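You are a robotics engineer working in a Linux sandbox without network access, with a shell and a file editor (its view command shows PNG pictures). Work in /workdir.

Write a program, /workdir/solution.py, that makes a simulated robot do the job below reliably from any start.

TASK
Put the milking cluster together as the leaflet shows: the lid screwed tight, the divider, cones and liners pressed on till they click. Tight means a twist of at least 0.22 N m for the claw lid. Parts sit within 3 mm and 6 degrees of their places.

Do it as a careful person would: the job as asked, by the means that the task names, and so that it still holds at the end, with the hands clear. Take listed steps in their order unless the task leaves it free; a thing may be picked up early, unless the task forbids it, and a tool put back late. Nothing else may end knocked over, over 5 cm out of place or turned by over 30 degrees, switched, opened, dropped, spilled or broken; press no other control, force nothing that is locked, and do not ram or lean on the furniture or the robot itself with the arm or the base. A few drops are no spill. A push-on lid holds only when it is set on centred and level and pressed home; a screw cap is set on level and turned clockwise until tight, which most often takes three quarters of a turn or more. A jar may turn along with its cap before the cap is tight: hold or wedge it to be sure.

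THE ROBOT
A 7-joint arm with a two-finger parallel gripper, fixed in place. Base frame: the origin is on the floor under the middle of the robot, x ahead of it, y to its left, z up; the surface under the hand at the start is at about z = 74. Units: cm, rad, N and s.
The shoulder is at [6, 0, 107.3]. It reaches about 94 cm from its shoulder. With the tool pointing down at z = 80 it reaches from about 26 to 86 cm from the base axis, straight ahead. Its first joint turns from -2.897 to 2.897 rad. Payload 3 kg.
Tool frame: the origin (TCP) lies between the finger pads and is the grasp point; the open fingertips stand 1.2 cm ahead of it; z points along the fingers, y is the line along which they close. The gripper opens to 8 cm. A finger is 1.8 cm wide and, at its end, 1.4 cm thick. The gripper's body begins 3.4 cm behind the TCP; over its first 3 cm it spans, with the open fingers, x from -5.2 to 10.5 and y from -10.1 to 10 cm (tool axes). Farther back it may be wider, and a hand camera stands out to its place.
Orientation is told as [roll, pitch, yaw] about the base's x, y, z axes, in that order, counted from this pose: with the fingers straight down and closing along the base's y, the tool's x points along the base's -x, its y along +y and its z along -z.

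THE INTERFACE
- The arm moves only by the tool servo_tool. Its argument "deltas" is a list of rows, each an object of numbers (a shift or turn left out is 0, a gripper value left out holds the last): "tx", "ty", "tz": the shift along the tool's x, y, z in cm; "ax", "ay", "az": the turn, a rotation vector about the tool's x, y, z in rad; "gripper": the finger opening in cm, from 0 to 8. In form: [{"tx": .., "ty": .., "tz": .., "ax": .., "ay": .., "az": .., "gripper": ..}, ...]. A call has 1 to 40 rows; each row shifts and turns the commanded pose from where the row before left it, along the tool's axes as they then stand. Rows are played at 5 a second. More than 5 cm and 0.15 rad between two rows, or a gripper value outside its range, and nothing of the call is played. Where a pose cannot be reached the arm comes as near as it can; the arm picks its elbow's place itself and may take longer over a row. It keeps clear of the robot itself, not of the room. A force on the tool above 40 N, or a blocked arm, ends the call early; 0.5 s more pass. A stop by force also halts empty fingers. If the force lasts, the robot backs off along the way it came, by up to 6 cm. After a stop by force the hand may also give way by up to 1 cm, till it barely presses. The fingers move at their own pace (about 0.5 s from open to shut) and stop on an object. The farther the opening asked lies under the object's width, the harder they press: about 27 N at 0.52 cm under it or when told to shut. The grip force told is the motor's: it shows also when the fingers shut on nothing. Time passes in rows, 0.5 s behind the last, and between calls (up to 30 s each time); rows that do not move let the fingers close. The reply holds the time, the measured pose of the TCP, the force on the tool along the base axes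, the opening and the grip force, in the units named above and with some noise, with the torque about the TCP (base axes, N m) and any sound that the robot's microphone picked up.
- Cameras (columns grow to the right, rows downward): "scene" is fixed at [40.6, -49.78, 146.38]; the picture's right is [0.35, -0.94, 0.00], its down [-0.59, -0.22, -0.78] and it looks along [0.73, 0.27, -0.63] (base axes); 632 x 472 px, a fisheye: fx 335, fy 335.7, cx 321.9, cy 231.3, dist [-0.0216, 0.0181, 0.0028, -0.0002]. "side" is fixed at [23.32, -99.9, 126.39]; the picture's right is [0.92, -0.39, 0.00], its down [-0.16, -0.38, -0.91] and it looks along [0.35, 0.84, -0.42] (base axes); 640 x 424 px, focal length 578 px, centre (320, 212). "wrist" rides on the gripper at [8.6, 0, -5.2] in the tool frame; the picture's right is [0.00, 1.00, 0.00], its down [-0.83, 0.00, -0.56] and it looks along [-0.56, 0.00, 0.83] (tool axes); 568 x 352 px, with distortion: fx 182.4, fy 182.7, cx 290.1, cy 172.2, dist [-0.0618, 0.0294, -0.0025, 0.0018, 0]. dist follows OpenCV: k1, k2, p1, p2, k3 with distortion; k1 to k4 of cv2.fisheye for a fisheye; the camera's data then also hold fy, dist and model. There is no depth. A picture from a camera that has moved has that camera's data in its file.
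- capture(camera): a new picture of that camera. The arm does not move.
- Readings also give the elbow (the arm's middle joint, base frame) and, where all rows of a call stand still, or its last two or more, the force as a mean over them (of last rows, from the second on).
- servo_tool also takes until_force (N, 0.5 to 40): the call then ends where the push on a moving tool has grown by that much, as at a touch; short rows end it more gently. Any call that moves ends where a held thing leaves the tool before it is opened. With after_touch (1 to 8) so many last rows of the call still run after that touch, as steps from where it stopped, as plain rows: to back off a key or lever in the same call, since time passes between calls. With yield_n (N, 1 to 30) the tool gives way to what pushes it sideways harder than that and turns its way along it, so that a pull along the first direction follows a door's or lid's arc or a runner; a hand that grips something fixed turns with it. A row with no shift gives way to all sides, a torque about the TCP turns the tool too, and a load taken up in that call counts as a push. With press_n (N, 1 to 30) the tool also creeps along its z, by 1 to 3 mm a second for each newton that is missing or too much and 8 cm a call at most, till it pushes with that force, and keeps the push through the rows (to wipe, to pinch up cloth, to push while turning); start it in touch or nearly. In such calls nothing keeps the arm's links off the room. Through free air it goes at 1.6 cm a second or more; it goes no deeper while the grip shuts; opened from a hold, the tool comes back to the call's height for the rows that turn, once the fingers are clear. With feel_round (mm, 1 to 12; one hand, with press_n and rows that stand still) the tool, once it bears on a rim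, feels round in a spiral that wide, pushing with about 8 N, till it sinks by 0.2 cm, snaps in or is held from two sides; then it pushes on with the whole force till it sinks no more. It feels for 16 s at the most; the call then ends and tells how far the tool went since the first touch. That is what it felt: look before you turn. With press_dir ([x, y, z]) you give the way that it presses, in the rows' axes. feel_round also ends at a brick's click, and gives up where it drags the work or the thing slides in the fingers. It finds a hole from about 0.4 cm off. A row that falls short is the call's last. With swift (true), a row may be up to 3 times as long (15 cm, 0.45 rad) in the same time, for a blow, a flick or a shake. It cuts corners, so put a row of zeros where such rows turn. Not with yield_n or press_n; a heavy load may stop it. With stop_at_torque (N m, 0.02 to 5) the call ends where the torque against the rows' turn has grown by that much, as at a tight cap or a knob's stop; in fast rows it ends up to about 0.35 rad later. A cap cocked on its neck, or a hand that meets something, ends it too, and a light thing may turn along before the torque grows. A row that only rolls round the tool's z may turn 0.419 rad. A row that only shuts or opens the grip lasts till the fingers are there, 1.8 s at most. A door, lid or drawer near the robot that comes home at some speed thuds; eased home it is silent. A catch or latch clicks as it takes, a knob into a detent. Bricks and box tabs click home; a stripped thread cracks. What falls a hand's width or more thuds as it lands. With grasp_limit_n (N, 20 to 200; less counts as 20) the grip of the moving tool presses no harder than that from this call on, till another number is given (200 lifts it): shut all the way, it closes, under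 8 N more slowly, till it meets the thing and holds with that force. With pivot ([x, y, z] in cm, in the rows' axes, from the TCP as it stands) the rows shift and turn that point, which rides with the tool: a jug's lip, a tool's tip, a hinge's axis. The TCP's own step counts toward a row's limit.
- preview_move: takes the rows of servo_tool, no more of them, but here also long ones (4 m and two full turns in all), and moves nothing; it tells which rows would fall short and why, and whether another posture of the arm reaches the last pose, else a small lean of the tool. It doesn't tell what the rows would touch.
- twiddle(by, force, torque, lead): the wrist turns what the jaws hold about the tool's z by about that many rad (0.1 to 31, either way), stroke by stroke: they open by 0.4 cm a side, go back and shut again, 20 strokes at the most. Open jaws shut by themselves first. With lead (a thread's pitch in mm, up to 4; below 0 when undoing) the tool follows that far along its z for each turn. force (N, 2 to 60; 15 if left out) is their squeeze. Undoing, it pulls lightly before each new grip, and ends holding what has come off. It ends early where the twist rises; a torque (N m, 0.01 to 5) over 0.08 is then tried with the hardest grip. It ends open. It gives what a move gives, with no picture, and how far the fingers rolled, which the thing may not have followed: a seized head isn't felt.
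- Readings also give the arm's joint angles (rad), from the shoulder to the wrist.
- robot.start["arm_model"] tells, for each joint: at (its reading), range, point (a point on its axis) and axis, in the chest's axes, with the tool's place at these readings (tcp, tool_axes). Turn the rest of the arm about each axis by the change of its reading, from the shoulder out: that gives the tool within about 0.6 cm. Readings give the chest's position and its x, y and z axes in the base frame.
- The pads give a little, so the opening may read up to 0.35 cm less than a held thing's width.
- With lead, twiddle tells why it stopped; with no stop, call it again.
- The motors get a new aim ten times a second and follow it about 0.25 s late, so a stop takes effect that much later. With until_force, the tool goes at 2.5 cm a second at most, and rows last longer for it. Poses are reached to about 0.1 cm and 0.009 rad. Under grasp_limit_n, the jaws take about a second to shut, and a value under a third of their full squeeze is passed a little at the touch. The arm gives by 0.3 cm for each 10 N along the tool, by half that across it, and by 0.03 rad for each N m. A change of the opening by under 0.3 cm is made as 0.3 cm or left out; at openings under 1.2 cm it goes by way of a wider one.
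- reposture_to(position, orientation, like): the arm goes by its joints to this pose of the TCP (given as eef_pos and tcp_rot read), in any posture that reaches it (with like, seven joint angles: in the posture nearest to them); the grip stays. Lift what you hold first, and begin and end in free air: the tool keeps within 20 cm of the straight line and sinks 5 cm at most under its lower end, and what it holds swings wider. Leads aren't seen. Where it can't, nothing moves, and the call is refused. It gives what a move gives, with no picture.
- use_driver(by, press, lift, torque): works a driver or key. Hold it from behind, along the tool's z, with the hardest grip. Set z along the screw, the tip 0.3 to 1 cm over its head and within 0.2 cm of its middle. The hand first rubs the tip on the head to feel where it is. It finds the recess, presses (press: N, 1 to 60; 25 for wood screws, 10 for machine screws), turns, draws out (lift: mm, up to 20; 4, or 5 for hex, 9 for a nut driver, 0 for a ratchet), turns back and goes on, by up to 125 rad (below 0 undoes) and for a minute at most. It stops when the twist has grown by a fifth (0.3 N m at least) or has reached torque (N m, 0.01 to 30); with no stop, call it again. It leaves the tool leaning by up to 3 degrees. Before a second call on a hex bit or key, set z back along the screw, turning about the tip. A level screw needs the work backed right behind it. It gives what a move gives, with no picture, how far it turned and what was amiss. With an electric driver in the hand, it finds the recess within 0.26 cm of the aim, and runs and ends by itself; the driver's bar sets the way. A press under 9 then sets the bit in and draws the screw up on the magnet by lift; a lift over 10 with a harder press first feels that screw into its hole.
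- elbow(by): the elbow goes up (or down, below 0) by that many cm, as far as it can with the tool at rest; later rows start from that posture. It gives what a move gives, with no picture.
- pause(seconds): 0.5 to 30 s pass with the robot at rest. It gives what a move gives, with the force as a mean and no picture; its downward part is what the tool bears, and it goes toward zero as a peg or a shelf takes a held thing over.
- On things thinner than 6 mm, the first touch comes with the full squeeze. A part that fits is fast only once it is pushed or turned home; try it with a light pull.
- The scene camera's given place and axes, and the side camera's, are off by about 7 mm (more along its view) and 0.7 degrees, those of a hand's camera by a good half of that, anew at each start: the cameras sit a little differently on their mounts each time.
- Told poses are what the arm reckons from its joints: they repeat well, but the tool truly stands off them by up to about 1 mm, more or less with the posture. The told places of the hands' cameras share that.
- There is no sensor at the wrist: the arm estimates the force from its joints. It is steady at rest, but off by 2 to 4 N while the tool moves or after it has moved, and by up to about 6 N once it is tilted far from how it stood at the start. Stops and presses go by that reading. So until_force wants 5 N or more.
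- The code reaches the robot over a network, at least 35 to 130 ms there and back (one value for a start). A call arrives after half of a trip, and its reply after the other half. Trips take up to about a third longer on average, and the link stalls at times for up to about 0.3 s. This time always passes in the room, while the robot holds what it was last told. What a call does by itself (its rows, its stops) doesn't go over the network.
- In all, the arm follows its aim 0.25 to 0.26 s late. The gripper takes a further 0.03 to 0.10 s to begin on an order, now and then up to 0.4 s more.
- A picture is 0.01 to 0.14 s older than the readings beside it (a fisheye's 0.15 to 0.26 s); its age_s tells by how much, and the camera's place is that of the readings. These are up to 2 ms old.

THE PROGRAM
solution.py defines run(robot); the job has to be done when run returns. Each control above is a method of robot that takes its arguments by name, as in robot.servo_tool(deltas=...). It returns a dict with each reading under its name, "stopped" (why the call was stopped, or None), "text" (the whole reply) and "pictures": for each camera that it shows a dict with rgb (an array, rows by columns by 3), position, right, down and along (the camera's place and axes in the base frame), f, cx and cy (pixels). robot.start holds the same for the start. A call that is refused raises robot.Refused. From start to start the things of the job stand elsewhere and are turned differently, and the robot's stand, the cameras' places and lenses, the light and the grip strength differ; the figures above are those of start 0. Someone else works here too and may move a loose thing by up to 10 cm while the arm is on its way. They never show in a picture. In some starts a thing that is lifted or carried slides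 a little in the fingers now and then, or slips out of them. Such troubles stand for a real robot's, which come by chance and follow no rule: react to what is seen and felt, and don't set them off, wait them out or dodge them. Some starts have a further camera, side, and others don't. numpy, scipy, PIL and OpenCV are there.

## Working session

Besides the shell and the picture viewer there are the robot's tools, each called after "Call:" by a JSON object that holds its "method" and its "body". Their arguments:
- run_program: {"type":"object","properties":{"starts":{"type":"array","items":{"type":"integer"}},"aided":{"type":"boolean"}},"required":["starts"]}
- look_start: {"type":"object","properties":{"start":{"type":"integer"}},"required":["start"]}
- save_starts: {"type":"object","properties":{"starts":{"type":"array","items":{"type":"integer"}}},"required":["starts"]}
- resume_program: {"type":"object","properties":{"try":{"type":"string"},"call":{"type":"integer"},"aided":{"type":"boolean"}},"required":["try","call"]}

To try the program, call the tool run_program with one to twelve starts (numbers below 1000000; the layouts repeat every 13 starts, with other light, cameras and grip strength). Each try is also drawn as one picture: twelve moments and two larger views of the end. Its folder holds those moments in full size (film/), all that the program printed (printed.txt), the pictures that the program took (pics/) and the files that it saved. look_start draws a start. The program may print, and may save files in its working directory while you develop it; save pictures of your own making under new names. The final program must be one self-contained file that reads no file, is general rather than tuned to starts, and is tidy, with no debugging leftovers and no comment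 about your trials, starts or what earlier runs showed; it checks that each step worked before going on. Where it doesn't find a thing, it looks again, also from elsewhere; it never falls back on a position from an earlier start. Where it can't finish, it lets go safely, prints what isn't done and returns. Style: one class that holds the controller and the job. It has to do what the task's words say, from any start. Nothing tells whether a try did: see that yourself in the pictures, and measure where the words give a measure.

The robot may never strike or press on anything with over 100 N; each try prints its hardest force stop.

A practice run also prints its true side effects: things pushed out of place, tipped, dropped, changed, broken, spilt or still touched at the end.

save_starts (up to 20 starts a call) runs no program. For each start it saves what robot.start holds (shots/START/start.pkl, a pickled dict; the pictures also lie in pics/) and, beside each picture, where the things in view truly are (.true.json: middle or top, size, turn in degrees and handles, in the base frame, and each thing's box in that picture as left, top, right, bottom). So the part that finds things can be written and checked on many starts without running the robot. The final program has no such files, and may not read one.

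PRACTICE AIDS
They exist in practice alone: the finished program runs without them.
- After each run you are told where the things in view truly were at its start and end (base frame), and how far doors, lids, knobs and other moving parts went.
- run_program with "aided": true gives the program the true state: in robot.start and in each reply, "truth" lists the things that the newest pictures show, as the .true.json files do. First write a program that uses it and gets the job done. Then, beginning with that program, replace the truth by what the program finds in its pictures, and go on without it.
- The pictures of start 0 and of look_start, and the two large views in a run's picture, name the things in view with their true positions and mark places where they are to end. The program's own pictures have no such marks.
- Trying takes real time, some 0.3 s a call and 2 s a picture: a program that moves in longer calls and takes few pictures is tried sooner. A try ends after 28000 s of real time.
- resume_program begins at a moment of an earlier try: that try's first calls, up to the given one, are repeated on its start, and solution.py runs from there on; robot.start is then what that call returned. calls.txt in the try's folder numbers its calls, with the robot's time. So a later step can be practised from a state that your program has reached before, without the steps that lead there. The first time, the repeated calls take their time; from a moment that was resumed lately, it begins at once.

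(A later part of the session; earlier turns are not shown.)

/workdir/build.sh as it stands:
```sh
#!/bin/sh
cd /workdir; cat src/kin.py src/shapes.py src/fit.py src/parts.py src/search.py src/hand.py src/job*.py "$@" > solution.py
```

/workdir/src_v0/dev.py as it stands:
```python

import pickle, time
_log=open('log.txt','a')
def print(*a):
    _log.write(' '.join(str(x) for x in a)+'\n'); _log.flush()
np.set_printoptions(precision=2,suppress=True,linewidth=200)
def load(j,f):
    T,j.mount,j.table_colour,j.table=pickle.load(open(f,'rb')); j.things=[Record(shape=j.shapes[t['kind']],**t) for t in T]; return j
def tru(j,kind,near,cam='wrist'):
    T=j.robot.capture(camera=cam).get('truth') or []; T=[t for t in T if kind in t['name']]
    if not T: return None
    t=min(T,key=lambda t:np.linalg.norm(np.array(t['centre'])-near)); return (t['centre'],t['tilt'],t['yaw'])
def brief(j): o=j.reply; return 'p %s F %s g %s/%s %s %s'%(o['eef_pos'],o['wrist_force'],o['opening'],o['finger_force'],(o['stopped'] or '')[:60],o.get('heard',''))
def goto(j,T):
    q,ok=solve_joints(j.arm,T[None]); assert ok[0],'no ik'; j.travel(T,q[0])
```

```bash
cd /workdir && cat src/kin.py src/shapes.py src/search.py | cut -c1-130; sed -n 1,135p src/fit.py
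```

```text
import numpy as np
import cv2
from types import SimpleNamespace as Record
from scipy import ndimage
from scipy.spatial.transform import Rotation

UP = np.array([0.0, 0.0, 1.0])
TOOL_DOWN = np.diag([-1.0, 1.0, -1.0])


def turn(vector):
    return Rotation.from_rotvec(vector).as_matrix()


def pose(position, rotation=np.eye(3)):
    out = np.eye(4)
    out[:3, :3], out[:3, 3] = rotation, position
    return out


def apply(frame, points):
    return np.asarray(points, float) @ frame[:3, :3].T + frame[:3, 3]


def inverse(frame):
    return pose(-frame[:3, :3].T @ frame[:3, 3], frame[:3, :3].T)


def unit(vector):
    return vector / (np.linalg.norm(vector, axis=-1, keepdims=True) + 1e-12)


def wrapped(angle, period=2 * np.pi):
    return (angle + period / 2) % period - period / 2


def forward(arm, joints):
    """Link frames (n, 8, 4, 4) for rows of joint angles; the last frame is the tool's."""
    joints = np.atleast_2d(joints)
    frames = np.empty((len(joints), 8, 4, 4))
    chain = np.eye(4)
    for i in range(7):
        angle = (joints[:, i] - arm.at[i])[:, None, None]
        cross = np.cross(np.eye(3), arm.axes[i])
        step = np.tile(np.eye(4), (len(joints), 1, 1))
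        step[:, :3, :3] += np.sin(angle) * cross + (1 - np.cos(angle)) * cross @ cross
        step[:, :3, 3] = arm.points[i] - step[:, :3, :3] @ arm.points[i]
        frames[:, i] = chain = chain @ step
    frames[:, 7] = chain @ arm.tool
    return frames


def solve_joints(arm, goals, seeds=None, rounds=40):
    """Damped least squares towards tool poses, with the elbow kept up; gives joints and who arrived."""
    joints = np.array(np.broadcast_to(natural_joints(arm, goals) if seeds is None else seeds, (len(goals), 7)))
    ease = np.array([1, 1, 0.25, 1, 1, 1, 1.0])
    centre = (arm.low[6] + arm.high[6]) / 2
    for count in range(rounds):
        frames = forward(arm, joints)
        tool = frames[:, 7]
        spin = Rotation.from_matrix(goals[:, :3, :3] @ tool[:, :3, :3].transpose(0, 2, 1)).as_rotvec()
        error = np.hstack([(goals[:, :3, 3] - tool[:, :3, 3]) / 30, spin])
        if np.abs(error).max(initial=0) < 1e-4:
            break
        axes = np.einsum('nkij,kj->nki', frames[:, :7, :3, :3], arm.axes)
        points = np.einsum('nkij,kj->nki', frames[:, :7, :3, :3], arm.points) + frames[:, :7, :3, 3]
        jacobian = np.concatenate([np.cross(axes, tool[:, None, :3, 3] - points) / 30, axes], 2)
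        jacobian = (jacobian * ease[:, None]).transpose(0, 2, 1)
        gram = jacobian @ jacobian.transpose(0, 2, 1) + 1e-3 * np.eye(6)
        step = ease * np.einsum('nik,ni->nk', jacobian, np.linalg.solve(gram, error[..., None])[..., 0])
        joints += step * np.minimum(1, 0.5 / (np.abs(step).max(1, keepdims=True) + 1e-9))
        roll = wrapped(joints[:, 6] - centre) + centre
        joints = np.clip(joints, arm.low, arm.high)
        if seeds is None and count < rounds / 2:
            joints[:, 6] = roll
    return joints, (np.abs(error).max(1) < 2e-3) & (np.abs(joints[:, 6] - centre) <= arm.high[6] - centre + 1e-6)


def make_arm(start):
    model, chest = start['arm_model'], np.array(start['chest position'])
    limits = np.array(model['range'])
    low, high = limits[:, 0] + 0.15, limits[:, 1] - 0.15
    low[3] = 0.56
    tool = Rotation.from_matrix(np.array(model['tool_axes']).T).as_matrix()
    return Record(at=np.array(model['at']), axes=unit(np.array(model['axis'])), low=low, high=high,
                  points=np.array(model['point']) + chest, tool=pose(np.array(model['tcp']) + chest, tool))


def natural_joints(arm, goals):
    """Elbow-up first guesses for tool poses."""
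    wrist = goals[:, :3, 3] - 20 * goals[:, :3, 2] - arm.points[0]
    bearing = np.arctan2(wrist[:, 1], wrist[:, 0])
    yaw = np.arctan2(goals[:, 1, 1] - goals[:, 0, 0], goals[:, 0, 1] + goals[:, 1, 0]) - np.pi / 2
    joints = np.tile([0, 0.6, 0, 1.8, 0, 0.8, 0], (len(goals), 1))
    joints[:, 0], joints[:, 6] = bearing, bearing - yaw
    return joints


# ---------------------------------------------------------------- shapes

def turned(profile, frame=np.eye(4), facets=24):
    """A solid of revolution; the (radius, height) profile runs up the outside and down the inside."""
    angles = np.arange(facets) * 2 * np.pi / facets
    return Record(profile=np.array(profile, float), frame=frame, half=None,
                  section=np.c_[np.cos(angles), np.sin(angles)])


def block(low, high, frame=np.eye(4)):
    half = (np.array(high, float) - low) / 2
    return Record(profile=np.array([(0, -half[2]), (1, -half[2]), (1, half[2]), (0, half[2])]),
                  frame=frame @ pose(low + half), half=half,
                  section=np.array([(1, 1), (-1, 1), (-1, -1), (1, -1)]) * half[:2])


def swing(start, end):
    """The shortest turn that takes one direction to another."""
    axis = np.cross(start, end)
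    size = np.linalg.norm(axis)
    return turn((axis / size if size > 1e-9 else np.array([1.0, 0, 0])) * np.arctan2(size, np.dot(start, end)))


def rod(start, end, radius):
    along = np.array(end, float) - start
    length = np.linalg.norm(along)
    return turned([(0, 0), (radius, 0), (radius, length), (0, length)], pose(start, swing(UP, along / length)), 12)


def piece_distance(piece, points):
    local = apply(np.linalg.inv(piece.frame), points)
    if piece.half is not None:
        over = np.abs(local) - piece.half
        return np.linalg.norm(np.maximum(over, 0), axis=-1) + np.minimum(over.max(-1), 0)
    r, z = np.hypot(local[..., 0], local[..., 1]), local[..., 2]
    nearest, inside = np.full(r.shape, np.inf), np.zeros(r.shape, bool)
    for (r0, z0), (r1, z1) in zip(piece.profile, np.roll(piece.profile, -1, 0)):
        if r0 or r1:
            share = np.clip(((r - r0) * (r1 - r0) + (z - z0) * (z1 - z0)) / ((r1 - r0) ** 2 + (z1 - z0) ** 2), 0, 1)
            nearest = np.minimum(nearest, np.hypot(r - r0 - share * (r1 - r0), z - z0 - share * (z1 - z0)))
            if z0 != z1:
                inside ^= ((z0 > z) != (z1 > z)) & (r < r0 + (z - z0) * (r1 - r0) / (z1 - z0))
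    return np.where(inside, -nearest, nearest)


def piece_edges(piece, spacing):
    """Points on the mesh's edges: place, direction, the two faces' normals, and whether it is a crease."""
    profile, section = piece.profile, piece.section
    corners = np.dstack([profile[:, :1] * section[:, 0], profile[:, :1] * section[:, 1],
                         profile[:, 1:] + 0 * section[:, 0]])
    corners = apply(piece.frame, corners)
    beside, above = np.roll(corners, -1, 1), np.roll(corners, -1, 0)
    normals = unit(np.cross(np.roll(beside, -1, 0) - corners, above - beside))
    rows = []
    for ends, others in ((beside, np.roll(normals, 1, 0)), (above, np.roll(normals, 1, 1))):
        for j, i in np.ndindex(corners.shape[:2]):
            along = ends[j, i] - corners[j, i]
            length, fold = np.linalg.norm(along), normals[j, i] @ others[j, i]
            if length > 1e-6 and abs(fold) < 0.9999 and normals[j, i].any():
                count = int(np.ceil(length / spacing))
                rows += [(*corners[j, i] + along * (k + 0.5) / count, *along / length,
                          *normals[j, i], *others[j, i], fold < 0.8) for k in range(count)]
    return np.array(rows)


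def make_shape(pieces, spacing=0.6, cell=0.2, drawn=None):
    """Edges for fitting to pictures and a grid of signed distances for sight lines and clearances."""
    round_ = pieces[0].half is None
    everything = [piece_edges(piece, 0.15 if round_ and k else spacing) for k, piece in enumerate(pieces)]
    low, high = np.vstack(everything)[:, :3].min(0), np.vstack(everything)[:, :3].max(0)
    origin = low - 6 * cell
    grid = np.indices(((high - low) / cell + 14).astype(int)).transpose(1, 2, 3, 0) * cell + origin
    field = np.min([piece_distance(piece, grid) for piece in pieces], 0).astype(np.float32)
    edges = np.vstack(everything[:drawn])
    return Record(field=field, origin=origin, cell=cell, middle=(low + high) / 2, low=low, high=high,
                  reach=np.linalg.norm(high - low) / 2, points=edges[:, :3], along=edges[:, 3:6],
                  left=edges[:, 6:9], right=edges[:, 9:12], crease=edges[:, 12] > 0, round=round_,
                  piece=np.concatenate([np.full(len(rows), k) for k, rows in enumerate(everything[:drawn])]))


def distance(shape, points):
    """Signed distance from points, given in the shape's frame, to its surface."""
    index = (points - shape.origin) / shape.cell
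    within = np.clip(index, 0, np.array(shape.field.shape) - 1)
    value = ndimage.map_coordinates(shape.field, within.reshape(-1, 3).T, order=1).reshape(points.shape[:-1])
    beyond = np.linalg.norm(index - within, axis=-1) * shape.cell
    return np.where(beyond > 0, np.sqrt(value ** 2 + beyond * (beyond + 10 * shape.cell)), value)


# ---------------------------------------------------------------- finding things

# How far a fit may shift and turn a thing, and over how many pixels it looks for edges, round by round.
FLAT = np.array([1, 1, 1e-4, 1e-5, 1e-5, 0.3])
LOOSE = np.array([1, 1, 1, 0.3, 0.3, 0.3])
ROUND = np.array([1, 1, 1, 1e-5, 1e-5, 1e-5])
LEVEL = np.array([1, 1, 1e-4, 1e-5, 1e-5, 1e-5])
WIDE = (8, 6, 4, 3, 2, 1.5)
WIDER = (10, 6, 4, 3, 2, 1.5)
IN_REACH = (30, 108, -76, 76)


def table_colour(views, height):
    grid = np.stack(np.meshgrid(np.arange(42, 90, 2), np.arange(-45, 45, 2), height), -1).reshape(-1, 3)
    pixels = [project(view, grid) for view in views]
    colours = [sample(view.rgb, at)[sample(view.free, at) > 0.99] for view, at in zip(views, pixels)]
    return np.median(np.vstack(colours), 0)


def colour_share(rgb, colour, table):
    """How well each pixel has the named colour, judged against the table top's."""
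    tones = np.log((rgb + 12) / (table + 12))
    light, red, blue = tones[..., 1], tones[..., 0] - tones[..., 1], tones[..., 2] - tones[..., 1]
    cool = blue - red
    margins = {'amber': (-0.3 - blue, 0.06 - red - 0.6 * blue),
               'orange': (-0.2 - blue, red + 0.6 * blue + 0.05),
               'red': (red + 0.45 * blue - 0.1, blue + 0.15),
               'blue': (cool - 0.66,),
               'slate': (cool - 0.41, 0.68 - cool),
               'pale': (cool - 0.13, 0.45 - cool, (light + 0.4) / 3),
               'dark': (-0.15 - light / 3, 0.43 - cool, np.maximum(cool - 0.1, -0.4 - light / 3))}
    return np.clip(0.5 + np.min(margins[colour], 0) / 0.08, 0, 1).astype(np.float32)


def edge_directions(image, faint):
    """Edges as doubled-angle vectors, of length near 1 where they are clear."""
    along, across = (np.atleast_3d(cv2.Sobel(image, cv2.CV_32F, *order)) / 8 for order in ((1, 0), (0, 1)))
    vectors = np.dstack([(along ** 2 - across ** 2).sum(2), 2 * (along * across).sum(2)])
    return vectors / ((along ** 2 + across ** 2).sum(2, keepdims=True) + faint ** 2)


def plane_evidence(views, grid, colour, table):
    """The colour and the edges that the views agree on in a level grid of points."""
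    total, count = np.zeros(grid.shape[:2] + (3,), np.float32), np.full(grid.shape[:2], 0.1, np.float32)
    for view in views:
        pixels = project(view, grid)
        sight = view.camera[:3, 3] - grid
        weight = cv2.erode(sample(view.free, pixels), None) * np.maximum(unit(sight)[..., 2], 0) ** 3
        total[..., 1:] += weight[..., None] * edge_directions(sample(cv2.blur(view.tone, (2, 2)), pixels), 0.35)
        if colour:
            total[..., 0] += weight * sample(colour_share(view.rgb, colour, table), pixels)
        count += weight
    return total / count[..., None]


def resting(shape, tilt, heading):
    """The shape's pose when it rests so, with its middle over the origin."""
    rotation = turn(UP * heading) @ turn((0, np.radians(tilt), 0))
    centre = UP * shape.middle[2] @ rotation.T
    return pose((-centre[0], -centre[1], -(shape.points @ rotation[2]).min()), rotation)


def section_kernel(shape, rest, height, cell, solid):
    """What plane_evidence should look like round a thing that rests so."""
    steps = np.arange(-int(shape.reach / cell) - 4, int(shape.reach / cell) + 5) * cell
    plane = np.stack(np.broadcast_arrays(steps[:, None], steps[None], height), -1)
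    inside = distance(shape, apply(inverse(rest), plane)) < 0.08
    filled = ndimage.binary_fill_holes(inside) if solid else inside
    around = ndimage.binary_dilation(filled, iterations=3) & ~ndimage.binary_dilation(filled)
    edges = edge_directions(cv2.GaussianBlur(inside.astype(np.float32), None, 0.8), 0.2)
    return np.dstack([filled / filled.sum() - 0.6 * around / around.sum(),
                      edges / np.linalg.norm(edges, axis=2).sum()]).astype(np.float32)


def proposals(kind, shape, rests, views, area, floors, table, cell=0.4):
    """Likely poses of such a thing within the area (x0, x1, y0, y1), the best first."""
    xs, ys = np.arange(area[0], area[1], cell), np.arange(area[2], area[3], cell)
    found = []
    for tilt, height in rests:
        count = KINDS[kind].headings if tilt % 180 == 0 else 24
        colour = 'pale' if (kind, tilt) == ('shell', -90) else KINDS[kind].colour
        poses = [resting(shape, tilt, 2 * np.pi * k / count) for k in range(count)]
        kernels = [section_kernel(shape, rest, height, cell, kind != 'seal') for rest in poses]
        for floor in floors:
            grid = np.stack(np.broadcast_arrays(xs[:, None], ys[None], floor + height), -1)
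            layers = cv2.split(plane_evidence(views, grid, colour, table))
            scores = np.array([sum(cv2.filter2D(layer, -1, kernel[..., k], borderType=cv2.BORDER_CONSTANT)
                                   for k, layer in enumerate(layers)) for kernel in kernels])
            best = scores.max(0)
            for i, j in np.argwhere((best == ndimage.maximum_filter(best, 7)) & (best > 0.15)):
                found.append((best[i, j], pose((xs[i], ys[j], floor)) @ poses[scores[:, i, j].argmax()]))
    return sorted(found, key=lambda entry: -entry[0])


class Thing:
    """Something on the table. A part has a `seat` once it is on the claw, and is `fast` once it is fully home."""

    def __init__(self, kind, shape, where, seat=None):
        self.kind, self.shape, self.pose, self.seat, self.fast = kind, shape, where, seat, False
        self.slack, self.doubtful, self.checked = LOOSE, False, False
        self.edges = self.tint = self.belief = self.merit = self.nipples = 0.0
        self.moves = self.failures = self.presses = 0


def middle(thing):
    return apply(thing.pose, UP * thing.shape.middle[2])


def flipped(thing):
    return thing.pose @ pose(2 * UP * thing.shape.middle[2], turn((np.pi, 0, 0)))


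def tilt_of(frame):
    return np.degrees(np.arccos(np.clip(frame[2, 2], -1, 1)))


def yaw_of(frame):
    return np.arctan2(frame[1, 0] - frame[0, 1], frame[0, 0] + frame[1, 1])


def clash(thing, other):
    """Whether two things claim the same space."""
    apart = np.linalg.norm(middle(thing) - middle(other))
    if apart > thing.shape.reach + other.shape.reach:
        return False
    depths = (distance(a.shape, apply(inverse(a.pose) @ b.pose, np.vstack([b.shape.points[::3], b.shape.middle]))).min()
              for a, b in ((thing, other), (other, thing)))
    return (thing.kind == other.kind and apart < 1.8) or min(depths) < -0.8


def judge(lines, table):
    """Notes in the thing how well its fitted outlines lie on edges and enclose the right colour, from 0 to 1."""
    thing = lines[0].thing
    points = np.vstack([line.points for line in lines])
    rim = np.concatenate([line.rim & ~line.nipple for line in lines])
    agree = np.concatenate([np.minimum(2 * line.clear, 1) * (np.abs(edge_rows(line)[0]) < 0.9) for line in lines])
    thing.edges = agree[rim].sum() / (rim.sum() + (150 if thing.kind in FIXTURES else 4))
    if thing.kind == 'shell':  # seen from above, its sides mirror the table and only the bore stands out
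        bore = (points[:, 2] > 11.7) & (np.hypot(points[:, 0], points[:, 1]) < 1.9)
        thing.edges = max(thing.edges, (thing.edges + agree[bore].sum() / (bore.sum() + 2)) / 2)
    thing.tint = thing.edges
    if rim.any() and thing.kind not in (*FIXTURES, 'shell'):
        depth = 0.6 if thing.kind == 'seal' else 2
        inside = np.concatenate([sample(line.view.rgb, line.pixels - depth * line.normals)[line.rim & ~line.nipple]
                                 for line in lines])
        thing.tint = colour_share(inside, KINDS[thing.kind].colour, table).sum() / (len(inside) + 1)
    thing.belief = np.sqrt(thing.edges * thing.tint)
    return thing.belief


def in_sight(thing):
    """Whether a thing that was expected in a close view is there, in spite of shade and glare."""
    return thing.edges > (0.2 if thing.kind == 'divider' or thing.tint > 0.5 else 0.38) and thing.tint > 0.12


def sits_on(thing, seat):
    """Whether a part is over its seat and about level, however high."""
    aside = np.linalg.norm((middle(thing) - seat[:3, 3])[:2])
    return aside < 0.7 and tilt_of(thing.pose) < (25 if thing.kind == 'seal' else 12)


def twist_of(thing):
    """By how much a part with nipples is turned from how it should sit."""
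    return wrapped(yaw_of(inverse(thing.seat) @ thing.pose), NIPPLES[thing.kind])


def turn_to_nipples(thing, views, others):
    """Turns a thing about its axis to where its nipples show best; gives how clearly they show there."""
    start, marks = thing.pose, []
    poses = [start @ pose(0, turn(UP * angle)) for angle in np.arange(0, NIPPLES[thing.kind], 0.07)]
    for thing.pose in poses:
        lines = [find_edges(outline(thing, view, others, thing.shape.piece > 0), 2) for view in views]
        marks.append(sum((line.clear * np.exp(-(line.shift / 1.3) ** 2) - 0.25)[line.rim].sum() for line in lines))
    thing.pose = poses[np.argmax(marks)]
    return max(marks)


# ---------------------------------------------------------------- pictures

def make_view(picture, tool, opening):
    axes = Rotation.from_matrix(np.array([picture['right'], picture['down'], picture['along']]).T).as_matrix()
    rgb = np.asarray(picture['rgb'], np.float32)
    view = Record(told=pose(picture['position'], axes), tool=tool, rgb=rgb, tone=np.sqrt(rgb + 8),
                  focal=np.array([picture['f'], picture.get('fy', picture['f'])]),
                  centre=np.array([picture['cx'], picture['cy']]),
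                  lens=np.r_[picture.get('dist', []), np.zeros(5)][:5], opening=opening)
    view.camera = view.told
    view.free = free_of_hand(view)
    return view


def project(view, points, camera=None):
    camera = view.camera if camera is None else camera
    local = (points - camera[:3, 3]) @ camera[:3, :3]
    depth = np.maximum(local[..., 2], 0.3 * np.abs(local[..., :2]).max(-1) + 1e-6)
    x, y = local[..., 0] / depth, local[..., 1] / depth
    k1, k2, p1, p2, k3 = view.lens
    r2 = x * x + y * y
    gain = 1 + r2 * (k1 + r2 * (k2 + r2 * k3))
    bent = np.stack([x * gain + 2 * p1 * x * y + p2 * (r2 + 2 * x * x),
                     y * gain + p1 * (r2 + 2 * y * y) + 2 * p2 * x * y], -1)
    return bent * view.focal + view.centre


def free_of_hand(view):
    """1 where the picture is not covered by the hand itself."""
    height, width = view.rgb.shape[:2]
    free = np.ones((height, width), np.uint8)
    boxes = [((-3, 2.6), (y, y + 4), (-8, -3.5)) for y in range(-10, 10, 4)]
    gap = view.opening / 2
    for side in (-1, 1):
        boxes += [((-1.0, 1.0), (side * gap, side * (gap + 1.5)), (-1.0, 1.2)),
                  ((-1.0, 1.0), (side * (gap + 0.3), side * (gap + 2.1)), (-2.2, -1.0)),
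                  ((-1.1, 1.1), (side * (gap + 0.3), side * (gap + 2.8)), (-4.0, -2.2))]
    for box in boxes:
        corners = np.array(np.meshgrid(*box)).reshape(3, -1).T
        pixels = project(view, apply(view.tool, corners)).round().astype(np.int32)
        cv2.fillConvexPoly(free, cv2.convexHull(pixels), 0)
    free[:2], free[:, :2], free[:, -2:], free[int(height * 0.87):] = 0, 0, 0, 0
    return cv2.erode(free, np.ones((3, 3), np.uint8)).astype(np.float32)


def sample(image, pixels):
    flat = pixels.reshape(-1, 2).astype(np.float32)
    count = len(flat)
    padded = np.resize(flat, (count // 1024 + 1, 1024, 2)) if count else np.zeros((1, 1024, 2), np.float32)
    values = cv2.remap(image, padded, None, cv2.INTER_LINEAR, borderValue=0)
    return values.reshape(-1, *image.shape[2:])[:count].reshape(pixels.shape[:-1] + image.shape[2:])


def hidden(points, eye, things):
    """Which points are out of sight from the eye, behind any of the things."""
    covered = np.zeros(len(points), bool)
    lengths = np.linalg.norm(eye - points, axis=1)
    for thing in things:
        back = inverse(thing.pose)
        starts = apply(back, points)
        rays = (apply(back, eye) - starts) / lengths[:, None] + 1e-9
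        walls = (np.array([thing.shape.low, thing.shape.high])[:, None] - starts) / rays
        first, last = np.maximum(walls.min(0).max(1), 0.25), np.minimum(walls.max(0).min(1), lengths)
        near = np.flatnonzero((last > first) & ~covered)
        if len(near):
            steps = np.linspace(first[near], last[near], int((last - first)[near].max() / thing.shape.cell / 1.3) + 3)
            covered[near] = distance(thing.shape, starts[near] + steps[..., None] * rays[near]).min(0) < -0.05
    return covered


def outline(thing, view, others=(), only=True):
    """The thing's edge points that show in the view, with their pixels and outward normals."""
    shape = thing.shape
    eye = view.camera[:3, 3]
    sight = apply(inverse(thing.pose), eye) - shape.points
    left, right = (shape.left * sight).sum(1) > 0, (shape.right * sight).sum(1) > 0
    index = np.flatnonzero(((left != right) | (shape.crease & left & right)) & only)
    pixels = project(view, apply(thing.pose, shape.points[index]))
    index = index[sample(view.free, pixels) > 0.99]
    index = index[~hidden(apply(thing.pose, shape.points[index]), eye, [thing, *others])]
    points = shape.points[index]
    pixels, onward, outward = (project(view, apply(thing.pose, points + 0.02 * step))
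                               for step in (0, shape.along[index], shape.left[index] + shape.right[index]))
    normals = unit((onward - pixels)[:, ::-1] * (1, -1))
    normals *= np.where((normals * (outward - pixels)).sum(1) < 0, -1, 1)[:, None]
    return Record(thing=thing, view=view, points=points, pixels=pixels, normals=normals,
                  rim=(left != right)[index], nipple=(shape.piece[index] > 0) & shape.round)


def find_edges(line, reach):
    """Looks along each normal for the picture's edge; adds its place and how clear it is."""
    offsets = np.arange(-reach - 1.5, reach + 1.6, 0.5)
    across = line.pixels[:, None] + offsets[:, None] * line.normals[:, None]
    aside = 0.8 * line.normals[:, None, ::-1] * (1, -1)
    tones = sum(sample(line.view.tone, across + k * aside) for k in (-1, 0, 1)) / 3
    slope = np.linalg.norm(tones[:, 2:] - tones[:, :-2], axis=-1)
    peak = (slope[:, 1:-1] >= slope[:, :-2]) & (slope[:, 1:-1] >= slope[:, 2:])
    merit = peak * np.minimum(slope[:, 1:-1], 1.5 + 0.2 * slope[:, 1:-1]) * np.exp(-(offsets[2:-2] / reach) ** 2)
    best, each = merit.argmax(1), np.arange(len(merit))
    before, top, after = (slope[each, best + k] for k in range(3))
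    shift = offsets[best + 2] + 0.25 * np.clip((before - after) / np.minimum(before - 2 * top + after, -1e-6), -1, 1)
    line.found, line.shift = line.pixels + shift[:, None] * line.normals, shift
    usable = (merit[each, best] > 0) & (sample(line.view.free, line.found) > 0.99)
    line.clear = np.clip((top - 0.3) / 0.9, 0, 1) * usable
    return line


def nudged(frame, change, about=np.zeros(3)):
    """A frame shifted and turned by a small change, both in the outer axes, about a point of its own."""
    rotation = turn(change[3:]) @ frame[:3, :3]
    return pose(apply(frame, about) + change[:3] - rotation @ about, rotation)


def edge_rows(line):
    """Misfits of a line's points, and their derivatives by a nudge of the thing and by one of the camera."""
    thing, view = line.thing, line.view
    world = apply(thing.pose, line.points)
    pixels = project(view, world)
    slope = np.stack([((project(view, world + 0.01 * axis) - pixels) * line.normals).sum(1) / 0.01
                      for axis in np.eye(3)], 1)
    by_thing = np.hstack([slope, np.cross(world - apply(thing.pose, thing.shape.middle), slope)])
    if thing.shape.round:
        by_thing[:, 3:] -= np.outer(by_thing[:, 3:] @ thing.pose[:3, 2] * ~line.nipple, thing.pose[:3, 2])
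    axes = view.told[:3, :3]
    by_camera = -np.hstack([slope @ axes, np.cross(world - view.camera[:3, 3], slope) @ axes])
    return ((pixels - line.found) * line.normals).sum(1), by_thing, by_camera


def mount_camera(views, mount):
    for view in views:
        view.camera = view.told @ pose(mount[:3], turn(mount[3:]))
```

Call:
{"method": "run_program", "body": {"starts": [100,101,102,103,104,105,106]}}

```text
start 100: the program ran to its end; ended at 1435 s after 1133 calls; force stops 0; side effects: none; picture: runs/034_start100/film.png
truly, at the start (base frame, cm): valve ball middle [76.4, 29.1, 75.8], turned 89.0 degrees; claw seal middle [78.0, 45.0, 75.8], turned -90.0 degrees; teat cup shell middle [55.0, -8.0, 79.9], turned 104.0 degrees; teat cup shell middle [49.5, 2.7, 79.9], turned -112.0 degrees; teat cup shell middle [83.3, -36.1, 79.9], turned -91.0 degrees; teat cup shell middle [73.2, -46.3, 79.9], turned -109.0 degrees; claw lid middle [48.5, 50.9, 76.0], turned 2.0 degrees; air divider middle [87.8, 34.4, 75.1], turned -28.0 degrees; amber sight cone middle [59.3, 54.9, 76.1], turned -118.0 degrees; teat cup liner middle [80.0, 5.4, 76.1], turned -24.0 degrees; amber sight cone middle [80.8, 17.3, 76.1], turned 69.0 degrees; teat cup liner middle [65.3, 16.5, 76.4], turned 151.0 degrees; amber sight cone middle [57.1, 45.4, 76.1], turned -66.0 degrees; teat cup liner middle [59.0, -28.6, 76.1], turned 134.0 degrees; amber sight cone middle [67.5, 46.4, 76.1], turned -35.0 degrees; teat cup liner middle [51.6, -23.3, 76.1], turned 157.0 degrees
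truly, at the end (base frame, cm): valve ball middle [66.9, 6.9, 77.2], turned 43.0 degrees; claw seal middle [67.1, 7.0, 78.7], turned -90.0 degrees; teat cup shell middle [72.8, 0.6, 86.4], turned -90.0 degrees; teat cup shell middle [72.8, 13.4, 86.4], turned -89.0 degrees; teat cup shell middle [60.1, 13.4, 86.4], turned -88.0 degrees; teat cup shell middle [60.0, 0.6, 86.4], turned -90.0 degrees; claw lid middle [67.0, 7.0, 80.9], turned 118.0 degrees; air divider middle [67.0, 7.0, 83.0], turned -90.0 degrees; amber sight cone middle [60.6, 0.6, 80.2], turned -68.0 degrees; teat cup liner middle [73.4, 0.6, 90.2], turned -85.0 degrees; amber sight cone middle [73.4, 13.4, 80.2], turned 59.0 degrees; teat cup liner middle [73.4, 13.4, 90.2], turned -176.0 degrees; amber sight cone middle [60.6, 13.4, 80.2], turned -70.0 degrees; teat cup liner middle [60.6, 0.6, 90.2], turned -159.0 degrees; amber sight cone middle [73.4, 0.6, 80.2], turned -99.0 degrees; teat cup liner middle [60.6, 13.4, 90.2], turned -139.0 degrees
The cluster is assembled.

start 101: the program ran to its end; ended at 1515 s after 1196 calls; force stops 1, the hardest at 40 N; side effects: none; picture: runs/034_start101/film.png
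truly, at the start (base frame, cm): valve ball middle [60.8, 46.4, 75.0], turned 60.0 degrees; claw seal middle [77.6, 45.3, 75.8], turned -87.0 degrees; teat cup shell middle [66.7, -25.0, 79.9], turned -74.0 degrees; teat cup shell middle [55.8, 2.5, 79.9], turned -68.0 degrees; teat cup shell middle [62.8, -35.0, 79.9], turned -43.0 degrees; teat cup shell middle [82.3, -45.9, 79.9], turned 9.0 degrees; claw lid middle [67.6, 15.7, 76.5], turned -172.0 degrees; air divider middle [80.4, 4.2, 75.1], turned 41.0 degrees; amber sight cone middle [51.7, 26.9, 76.1], turned -90.0 degrees; teat cup liner middle [62.1, -10.7, 76.1], turned -162.0 degrees; amber sight cone middle [44.8, 43.7, 76.1], turned -32.0 degrees; teat cup liner middle [65.6, -43.8, 76.1], turned 46.0 degrees; amber sight cone middle [66.1, 54.0, 76.1], turned -52.0 degrees; teat cup liner middle [54.0, -38.6, 76.1], turned -108.0 degrees; amber sight cone middle [63.5, 40.1, 76.1], turned -83.0 degrees; teat cup liner middle [55.8, -26.7, 76.1], turned 167.0 degrees
truly, at the end (base frame, cm): valve ball middle [67.0, 7.1, 77.2], turned 50.0 degrees; claw seal middle [67.0, 7.0, 78.7], turned 38.0 degrees; teat cup shell middle [72.8, 13.3, 86.4], turned -86.0 degrees; teat cup shell middle [72.8, 0.5, 86.4], turned -86.0 degrees; teat cup shell middle [60.0, 13.4, 86.4], turned -89.0 degrees; teat cup shell middle [60.1, 0.6, 86.4], turned -90.0 degrees; claw lid middle [67.0, 7.0, 80.9], turned -12.0 degrees; air divider middle [67.0, 7.0, 83.0], turned 91.0 degrees; amber sight cone middle [73.4, 13.4, 80.2], turned -93.0 degrees; teat cup liner middle [73.4, 0.6, 90.2], turned -106.0 degrees; amber sight cone middle [60.6, 13.4, 80.2], turned -43.0 degrees; teat cup liner middle [60.6, 0.6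, 90.2], turned 138.0 degrees; amber sight cone middle [60.6, 0.6, 80.2], turned -108.0 degrees; teat cup liner middle [60.6, 13.4, 90.2], turned -73.0 degrees; amber sight cone middle [73.4, 0.6, 80.2], turned -127.0 degrees; teat cup liner middle [73.4, 13.4, 90.2], turned -137.0 degrees
The cluster is assembled.

start 102: the program ran to its end; ended at 1679 s after 1294 calls; force stops 1, the hardest at 73 N; side effects: none; picture: runs/034_start102/film.png
truly, at the start (base frame, cm): valve ball middle [84.0, 38.1, 75.0], turned -167.0 degrees; claw seal middle [73.7, 30.0, 75.8], turned -90.0 degrees; teat cup shell middle [56.8, -14.2, 79.9], turned 116.0 degrees; teat cup shell middle [57.6, -37.0, 79.9], turned -53.0 degrees; teat cup shell middle [71.5, -62.9, 79.9], turned 177.0 degrees; teat cup shell middle [63.1, -49.9, 79.9], turned -170.0 degrees; claw lid middle [66.7, 12.2, 76.5], turned 51.0 degrees; air divider middle [57.8, 35.0, 75.1], turned -79.0 degrees; amber sight cone middle [81.4, 1.9, 76.1], turned -152.0 degrees; teat cup liner middle [75.2, -7.1, 76.6], turned 37.0 degrees; amber sight cone middle [70.6, 39.3, 76.1], turned -124.0 degrees; teat cup liner middle [53.0, -48.5, 76.1], turned 98.0 degrees; amber sight cone middle [58.9, 14.2, 76.1], turned -178.0 degrees; teat cup liner middle [76.1, -16.7, 76.3], turned -18.0 degrees; amber sight cone middle [56.9, -3.1, 76.1], turned 75.0 degrees; teat cup liner middle [70.3, -34.1, 76.3], turned 103.0 degrees
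truly, at the end (base frame, cm): valve ball middle [67.0, -8.2, 77.2], turned 127.0 degrees; claw seal middle [67.0, -8.1, 78.7], turned -106.0 degrees; teat cup shell middle [72.8, -1.6, 86.4], turned -88.0 degrees; teat cup shell middle [72.8, -14.5, 86.4], turned -90.0 degrees; teat cup shell middle [60.0, -14.4, 86.4], turned -86.0 degrees; teat cup shell middle [60.0, -1.6, 86.4], turned -89.0 degrees; claw lid middle [67.0, -8.0, 80.9], turned -147.0 degrees; air divider middle [67.0, -8.0, 83.0], turned -87.0 degrees; amber sight cone middle [73.4, -14.4, 80.2], turned -148.0 degrees; teat cup liner middle [60.6, -1.6, 90.2], turned -122.0 degrees; amber sight cone middle [60.6, -14.4, 80.2], turned 166.0 degrees; teat cup liner middle [60.6, -14.4, 90.2], turned -130.0 degrees; amber sight cone middle [60.6, -1.6, 80.2], turned 177.0 degrees; teat cup liner middle [73.4, -1.6, 90.2], turned -164.0 degrees; amber sight cone middle [73.4, -1.6, 80.2], turned 45.0 degrees; teat cup liner middle [73.4, -14.5, 90.2], turned 152.0 degrees
The cluster is assembled.

start 103: the program ran to its end; ended at 1934 s after 1458 calls; force stops 0; side effects: none; picture: runs/034_start103/film.png
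truly, at the start (base frame, cm): valve ball middle [58.4, 29.5, 75.0], turned 113.0 degrees; claw seal middle [68.2, 44.6, 75.8], turned -76.0 degrees; teat cup shell middle [51.2, -2.7, 79.9], turned -147.0 degrees; teat cup shell middle [45.2, -11.5, 79.9], turned 175.0 degrees; teat cup shell middle [64.0, -45.1, 79.9], turned -127.0 degrees; teat cup shell middle [67.1, -22.1, 79.9], turned -58.0 degrees; claw lid middle [61.4, 19.5, 76.0], turned 171.0 degrees; air divider middle [65.0, 10.2, 75.6], turned 132.0 degrees; amber sight cone middle [46.1, 41.7, 76.1], turned 72.0 degrees; teat cup liner middle [67.9, -32.5, 76.1], turned 50.0 degrees; amber sight cone middle [50.6, 16.4, 76.1], turned -85.0 degrees; teat cup liner middle [71.1, 0.8, 79.3], turned -158.0 degrees; amber sight cone middle [85.2, 30.4, 76.1], turned 28.0 degrees; teat cup liner middle [86.1, -35.2, 76.3], turned 150.0 degrees; amber sight cone middle [75.5, 17.0, 76.1], turned 117.0 degrees; teat cup liner middle [82.1, -48.8, 76.1], turned 16.0 degrees
truly, at the end (base frame, cm): valve ball middle [67.1, 2.0, 77.2], turned 78.0 degrees; claw seal middle [67.0, 2.0, 78.7], turned -135.0 degrees; teat cup shell middle [72.8, 8.4, 86.4], turned -90.0 degrees; teat cup shell middle [60.1, 8.4, 86.4], turned -88.0 degrees; teat cup shell middle [60.0, -4.4, 86.4], turned -92.0 degrees; teat cup shell middle [72.9, -4.4, 86.4], turned -89.0 degrees; claw lid middle [67.0, 2.0, 80.9], turned -33.0 degrees; air divider middle [67.0, 2.0, 83.0], turned 92.0 degrees; amber sight cone middle [60.6, -4.4, 80.2], turned 103.0 degrees; teat cup liner middle [73.4, 8.4, 90.2], turned -143.0 degrees; amber sight cone middle [73.4, -4.4, 80.2], turned -144.0 degrees; teat cup liner middle [73.4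, -4.4, 90.2], turned -167.0 degrees; amber sight cone middle [60.6, 8.4, 80.2], turned -13.0 degrees; teat cup liner middle [60.6, -4.4, 90.2], turned 64.0 degrees; amber sight cone middle [73.4, 8.4, 80.2], turned 106.0 degrees; teat cup liner middle [60.6, 8.4, 90.2], turned -162.0 degrees
The cluster is assembled.

start 104: the program ran to its end; ended at 2026 s after 1504 calls; force stops 0; side effects: none; picture: runs/034_start104/film.png
truly, at the start (base frame, cm): valve ball middle [47.2, 1.0, 75.0], turned -31.0 degrees; claw seal middle [77.7, 34.6, 75.8], turned -91.0 degrees; teat cup shell middle [64.7, -39.8, 79.9], turned 9.0 degrees; teat cup shell middle [64.4, -27.6, 79.9], turned 6.0 degrees; teat cup shell middle [60.6, -56.7, 79.9], turned 172.0 degrees; teat cup shell middle [88.1, -41.3, 79.9], turned 78.0 degrees; claw lid middle [59.2, 8.3, 76.0], turned 28.0 degrees; air divider middle [65.9, -20.2, 75.1], turned 21.0 degrees; amber sight cone middle [59.8, 20.1, 76.1], turned -70.0 degrees; teat cup liner middle [88.4, -33.3, 76.2], turned 29.0 degrees; amber sight cone middle [78.3, 7.8, 76.1], turned -77.0 degrees; teat cup liner middle [60.4, -5.6, 79.3], turned 79.0 degrees; amber sight cone middle [87.5, 24.0, 76.1], turned -6.0 degrees; teat cup liner middle [51.8, -23.9, 76.1], turned 109.0 degrees; amber sight cone middle [63.7, 33.6, 76.1], turned -38.0 degrees; teat cup liner middle [51.4, -40.3, 76.1], turned -81.0 degrees
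truly, at the end (base frame, cm): valve ball middle [67.1, -8.0, 77.2], turned -16.0 degrees; claw seal middle [67.0, -8.0, 78.7], turned -165.0 degrees; teat cup shell middle [72.8, -14.4, 86.4], turned -89.0 degrees; teat cup shell middle [72.8, -1.6, 86.4], turned -89.0 degrees; teat cup shell middle [60.0, -1.6, 86.4], turned -88.0 degrees; teat cup shell middle [60.0, -14.4, 86.4], turned -87.0 degrees; claw lid middle [67.0, -8.0, 80.9], turned 176.0 degrees; air divider middle [67.0, -8.0, 83.0], turned 3.0 degrees; amber sight cone middle [73.4, -14.4, 80.2], turned -87.0 degrees; teat cup liner middle [73.4, -1.6, 90.2], turned -167.0 degrees; amber sight cone middle [73.4, -1.6, 80.2], turned -99.0 degrees; teat cup liner middle [60.6, -14.4, 90.2], turned 34.0 degrees; amber sight cone middle [60.6, -1.6, 80.2], turned -46.0 degrees; teat cup liner middle [73.3, -14.4, 90.2], turned -130.0 degrees; amber sight cone middle [60.6, -14.4, 80.2], turned -72.0 degrees; teat cup liner middle [60.6, -1.6, 90.2], turned -99.0 degrees
The cluster is assembled.

start 105: the program ran to its end; ended at 2085 s after 1331 calls; force stops 0; side effects: none; picture: runs/034_start105/film.png
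truly, at the start (base frame, cm): valve ball middle [59.7, 5.9, 75.0], turned -165.0 degrees; claw seal middle [78.0, 30.0, 75.8], turned -90.0 degrees; teat cup shell middle [78.3, -3.0, 79.9], turned 69.0 degrees; teat cup shell middle [46.6, -18.8, 79.9], turned -139.0 degrees; teat cup shell middle [67.5, -27.8, 79.9], turned -62.0 degrees; teat cup shell middle [57.6, -41.8, 79.9], turned 157.0 degrees; claw lid middle [92.0, 21.4, 76.0], turned -101.0 degrees; air divider middle [67.7, -14.0, 75.6], turned -45.0 degrees; amber sight cone middle [47.8, 22.2, 76.1], turned -16.0 degrees; teat cup liner middle [53.4, -3.9, 76.1], turned 93.0 degrees; amber sight cone middle [64.9, 20.9, 76.1], turned 88.0 degrees; teat cup liner middle [54.4, -17.3, 76.3], turned 75.0 degrees; amber sight cone middle [67.8, 12.5, 76.1], turned 119.0 degrees; teat cup liner middle [78.3, -14.3, 76.1], turned 114.0 degrees; amber sight cone middle [57.1, 22.7, 76.1], turned -120.0 degrees; teat cup liner middle [71.7, -55.4, 76.1], turned -165.0 degrees
truly, at the end (base frame, cm): valve ball middle [67.0, -7.9, 77.2], turned 38.0 degrees; claw seal middle [67.0, -8.0, 78.7], turned -164.0 degrees; teat cup shell middle [78.3, -3.0, 79.9], turned 69.0 degrees; teat cup shell middle [46.6, -18.8, 79.9], turned -139.0 degrees; teat cup shell middle [55.0, -28.1, 75.8], turned -86.0 degrees; teat cup shell middle [57.6, -41.8, 79.9], turned 157.0 degrees; claw lid middle [68.6, -35.4, 75.9], turned -103.0 degrees; air divider middle [67.7, -14.0, 75.6], turned -45.0 degrees; amber sight cone middle [47.8, 22.2, 76.1], turned -16.0 degrees; teat cup liner middle [53.4, -3.9, 76.1], turned 93.0 degrees; amber sight cone middle [64.9, 20.9, 76.1], turned 88.0 degrees; teat cup liner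 middle [54.4, -17.3, 76.3], turned 75.0 degrees; amber sight cone middle [67.8, 12.5, 76.1], turned 119.0 degrees; teat cup liner middle [47.1, -54.8, 76.1], turned -92.0 degrees; amber sight cone middle [57.1, 22.7, 76.1], turned -120.0 degrees; teat cup liner middle [71.7, -55.4, 76.1], turned -165.0 degrees
Giving up: a lid is nowhere to be seen.
Not done: 1 seal, 1 lid, 1 divider, 4 cone, 4 shell, 4 liner not properly in place.

start 106: the program ran to its end; ended at 1834 s after 1343 calls; force stops 1, the hardest at 76 N; side effects: none; picture: runs/034_start106/film.png
truly, at the start (base frame, cm): valve ball middle [73.8, 47.9, 75.0], turned -179.0 degrees; claw seal middle [78.0, 40.0, 75.8], turned -90.0 degrees; teat cup shell middle [78.4, 2.0, 79.9], turned 64.0 degrees; teat cup shell middle [61.5, -17.3, 79.9], turned 5.0 degrees; teat cup shell middle [44.3, -5.1, 79.9], turned -72.0 degrees; teat cup shell middle [63.4, -33.5, 79.9], turned -160.0 degrees; claw lid middle [77.4, 12.0, 76.3], turned -132.0 degrees; air divider middle [66.5, 7.4, 75.6], turned -24.0 degrees; amber sight cone middle [48.5, 17.3, 76.1], turned -80.0 degrees; teat cup liner middle [69.0, -19.3, 76.1], turned -84.0 degrees; amber sight cone middle [51.2, 29.1, 76.1], turned -102.0 degrees; teat cup liner middle [55.3, 0.9, 76.1], turned 62.0 degrees; amber sight cone middle [52.4, 7.6, 76.1], turned -57.0 degrees; teat cup liner middle [51.2, -32.3, 76.1], turned 147.0 degrees; amber sight cone middle [57.5, 33.9, 76.1], turned 177.0 degrees; teat cup liner middle [82.0, -35.1, 76.3], turned 138.0 degrees
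truly, at the end (base frame, cm): valve ball middle [66.9, 2.0, 77.2], turned 166.0 degrees; claw seal middle [67.0, 2.0, 78.7], turned -110.0 degrees; teat cup shell middle [60.0, 8.4, 86.4], turned -88.0 degrees; teat cup shell middle [72.8, 8.4, 86.4], turned -88.0 degrees; teat cup shell middle [72.8, -4.4, 86.4], turned -89.0 degrees; teat cup shell middle [60.0, -4.5, 86.4], turned -88.0 degrees; claw lid middle [67.0, 2.0, 80.9], turned 10.0 degrees; air divider middle [67.0, 2.0, 83.0], turned 1.0 degrees; amber sight cone middle [73.4, -4.4, 80.2], turned -48.0 degrees; teat cup liner middle [60.6, 8.4, 90.2], turned -112.0 degrees; amber sight cone middle [60.6, 8.4, 80.2], turned -137.0 degrees; teat cup liner middle [73.4, 8.4, 90.2], turned -141.0 degrees; amber sight cone middle [73.4, 8.4, 80.2], turned -99.0 degrees; teat cup liner middle [73.4, -4.4, 90.2], turned 157.0 degrees; amber sight cone middle [60.6, -4.4, 80.2], turned 131.0 degrees; teat cup liner middle [60.6, -4.4, 90.2], turned -70.0 degrees
The cluster is assembled.
```

View /workdir/runs/034_start105/film.png

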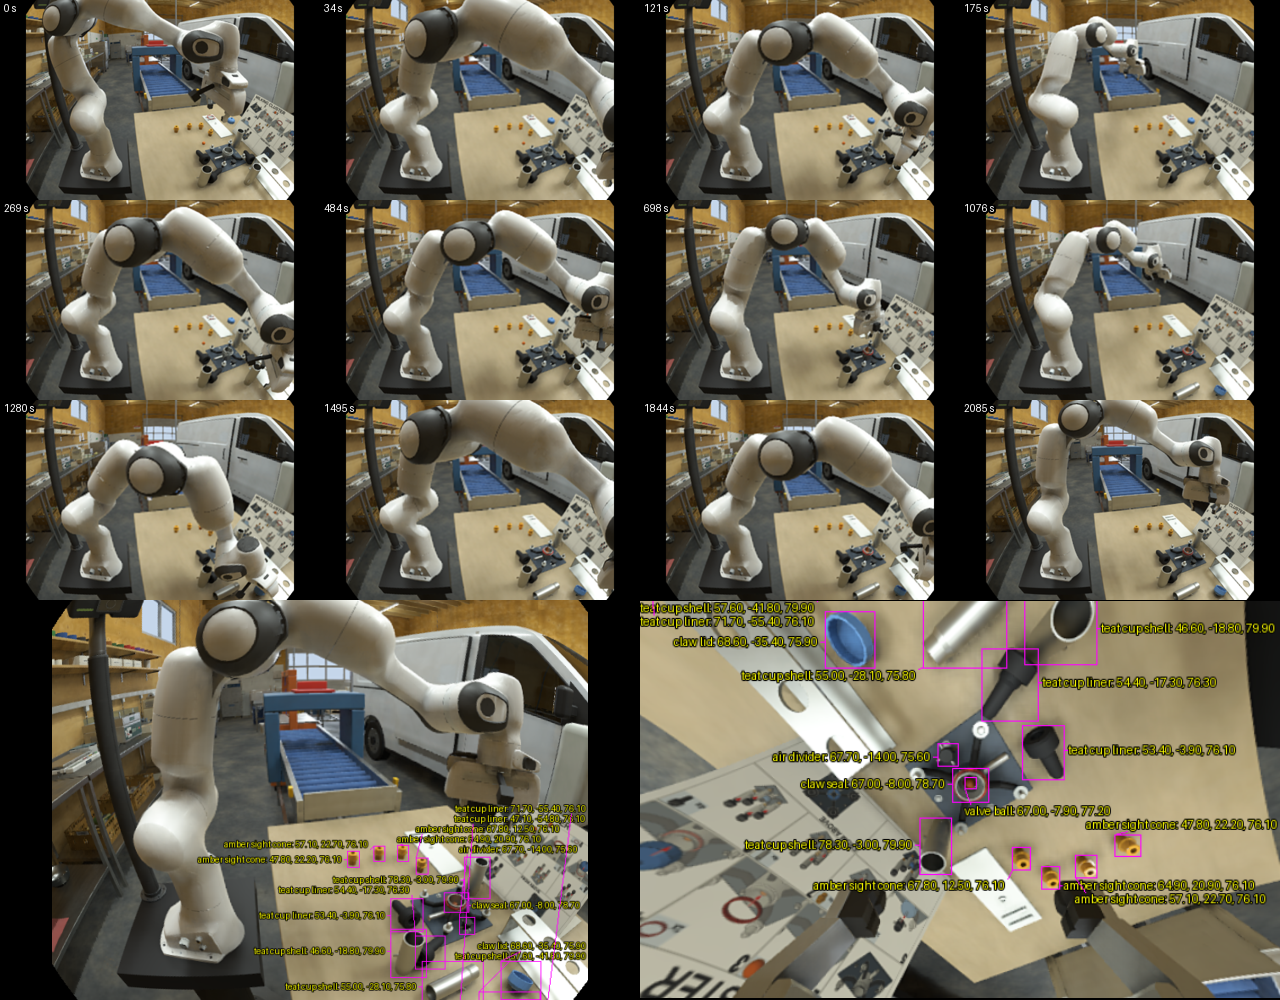

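```bash
cd /workdir; ls runs/034_start105; head -5 runs/034_start105/calls.txt | cut -c1-250; grep -n -i "limit\|thud\|left the" runs/034_start10[1256]/calls.txt | cut -c1-260 | head
```

```text
calls.txt
film
film.png
pics
printed.txt
solution.py
1 3.2 s reposture_to
2 4.7 s reposture_to
3 5.7 s pause
4 5.8 s capture
5 7.9 s reposture_to
```

```bash
cd /workdir && cp solution.py v/final_034.py && ./build.sh src/dev.py && for s in 101 102 106; do grep -c . runs/034_start$s/calls.txt; done; awk '{print $4}' runs/034_start105/calls.txt | sort | uniq -c; ls runs/034_start105/pics | wc -l
```

```text
1196
1294
1343
    268 capture
    275 pause
    573 reposture_to
    215 servo_tool
542
```

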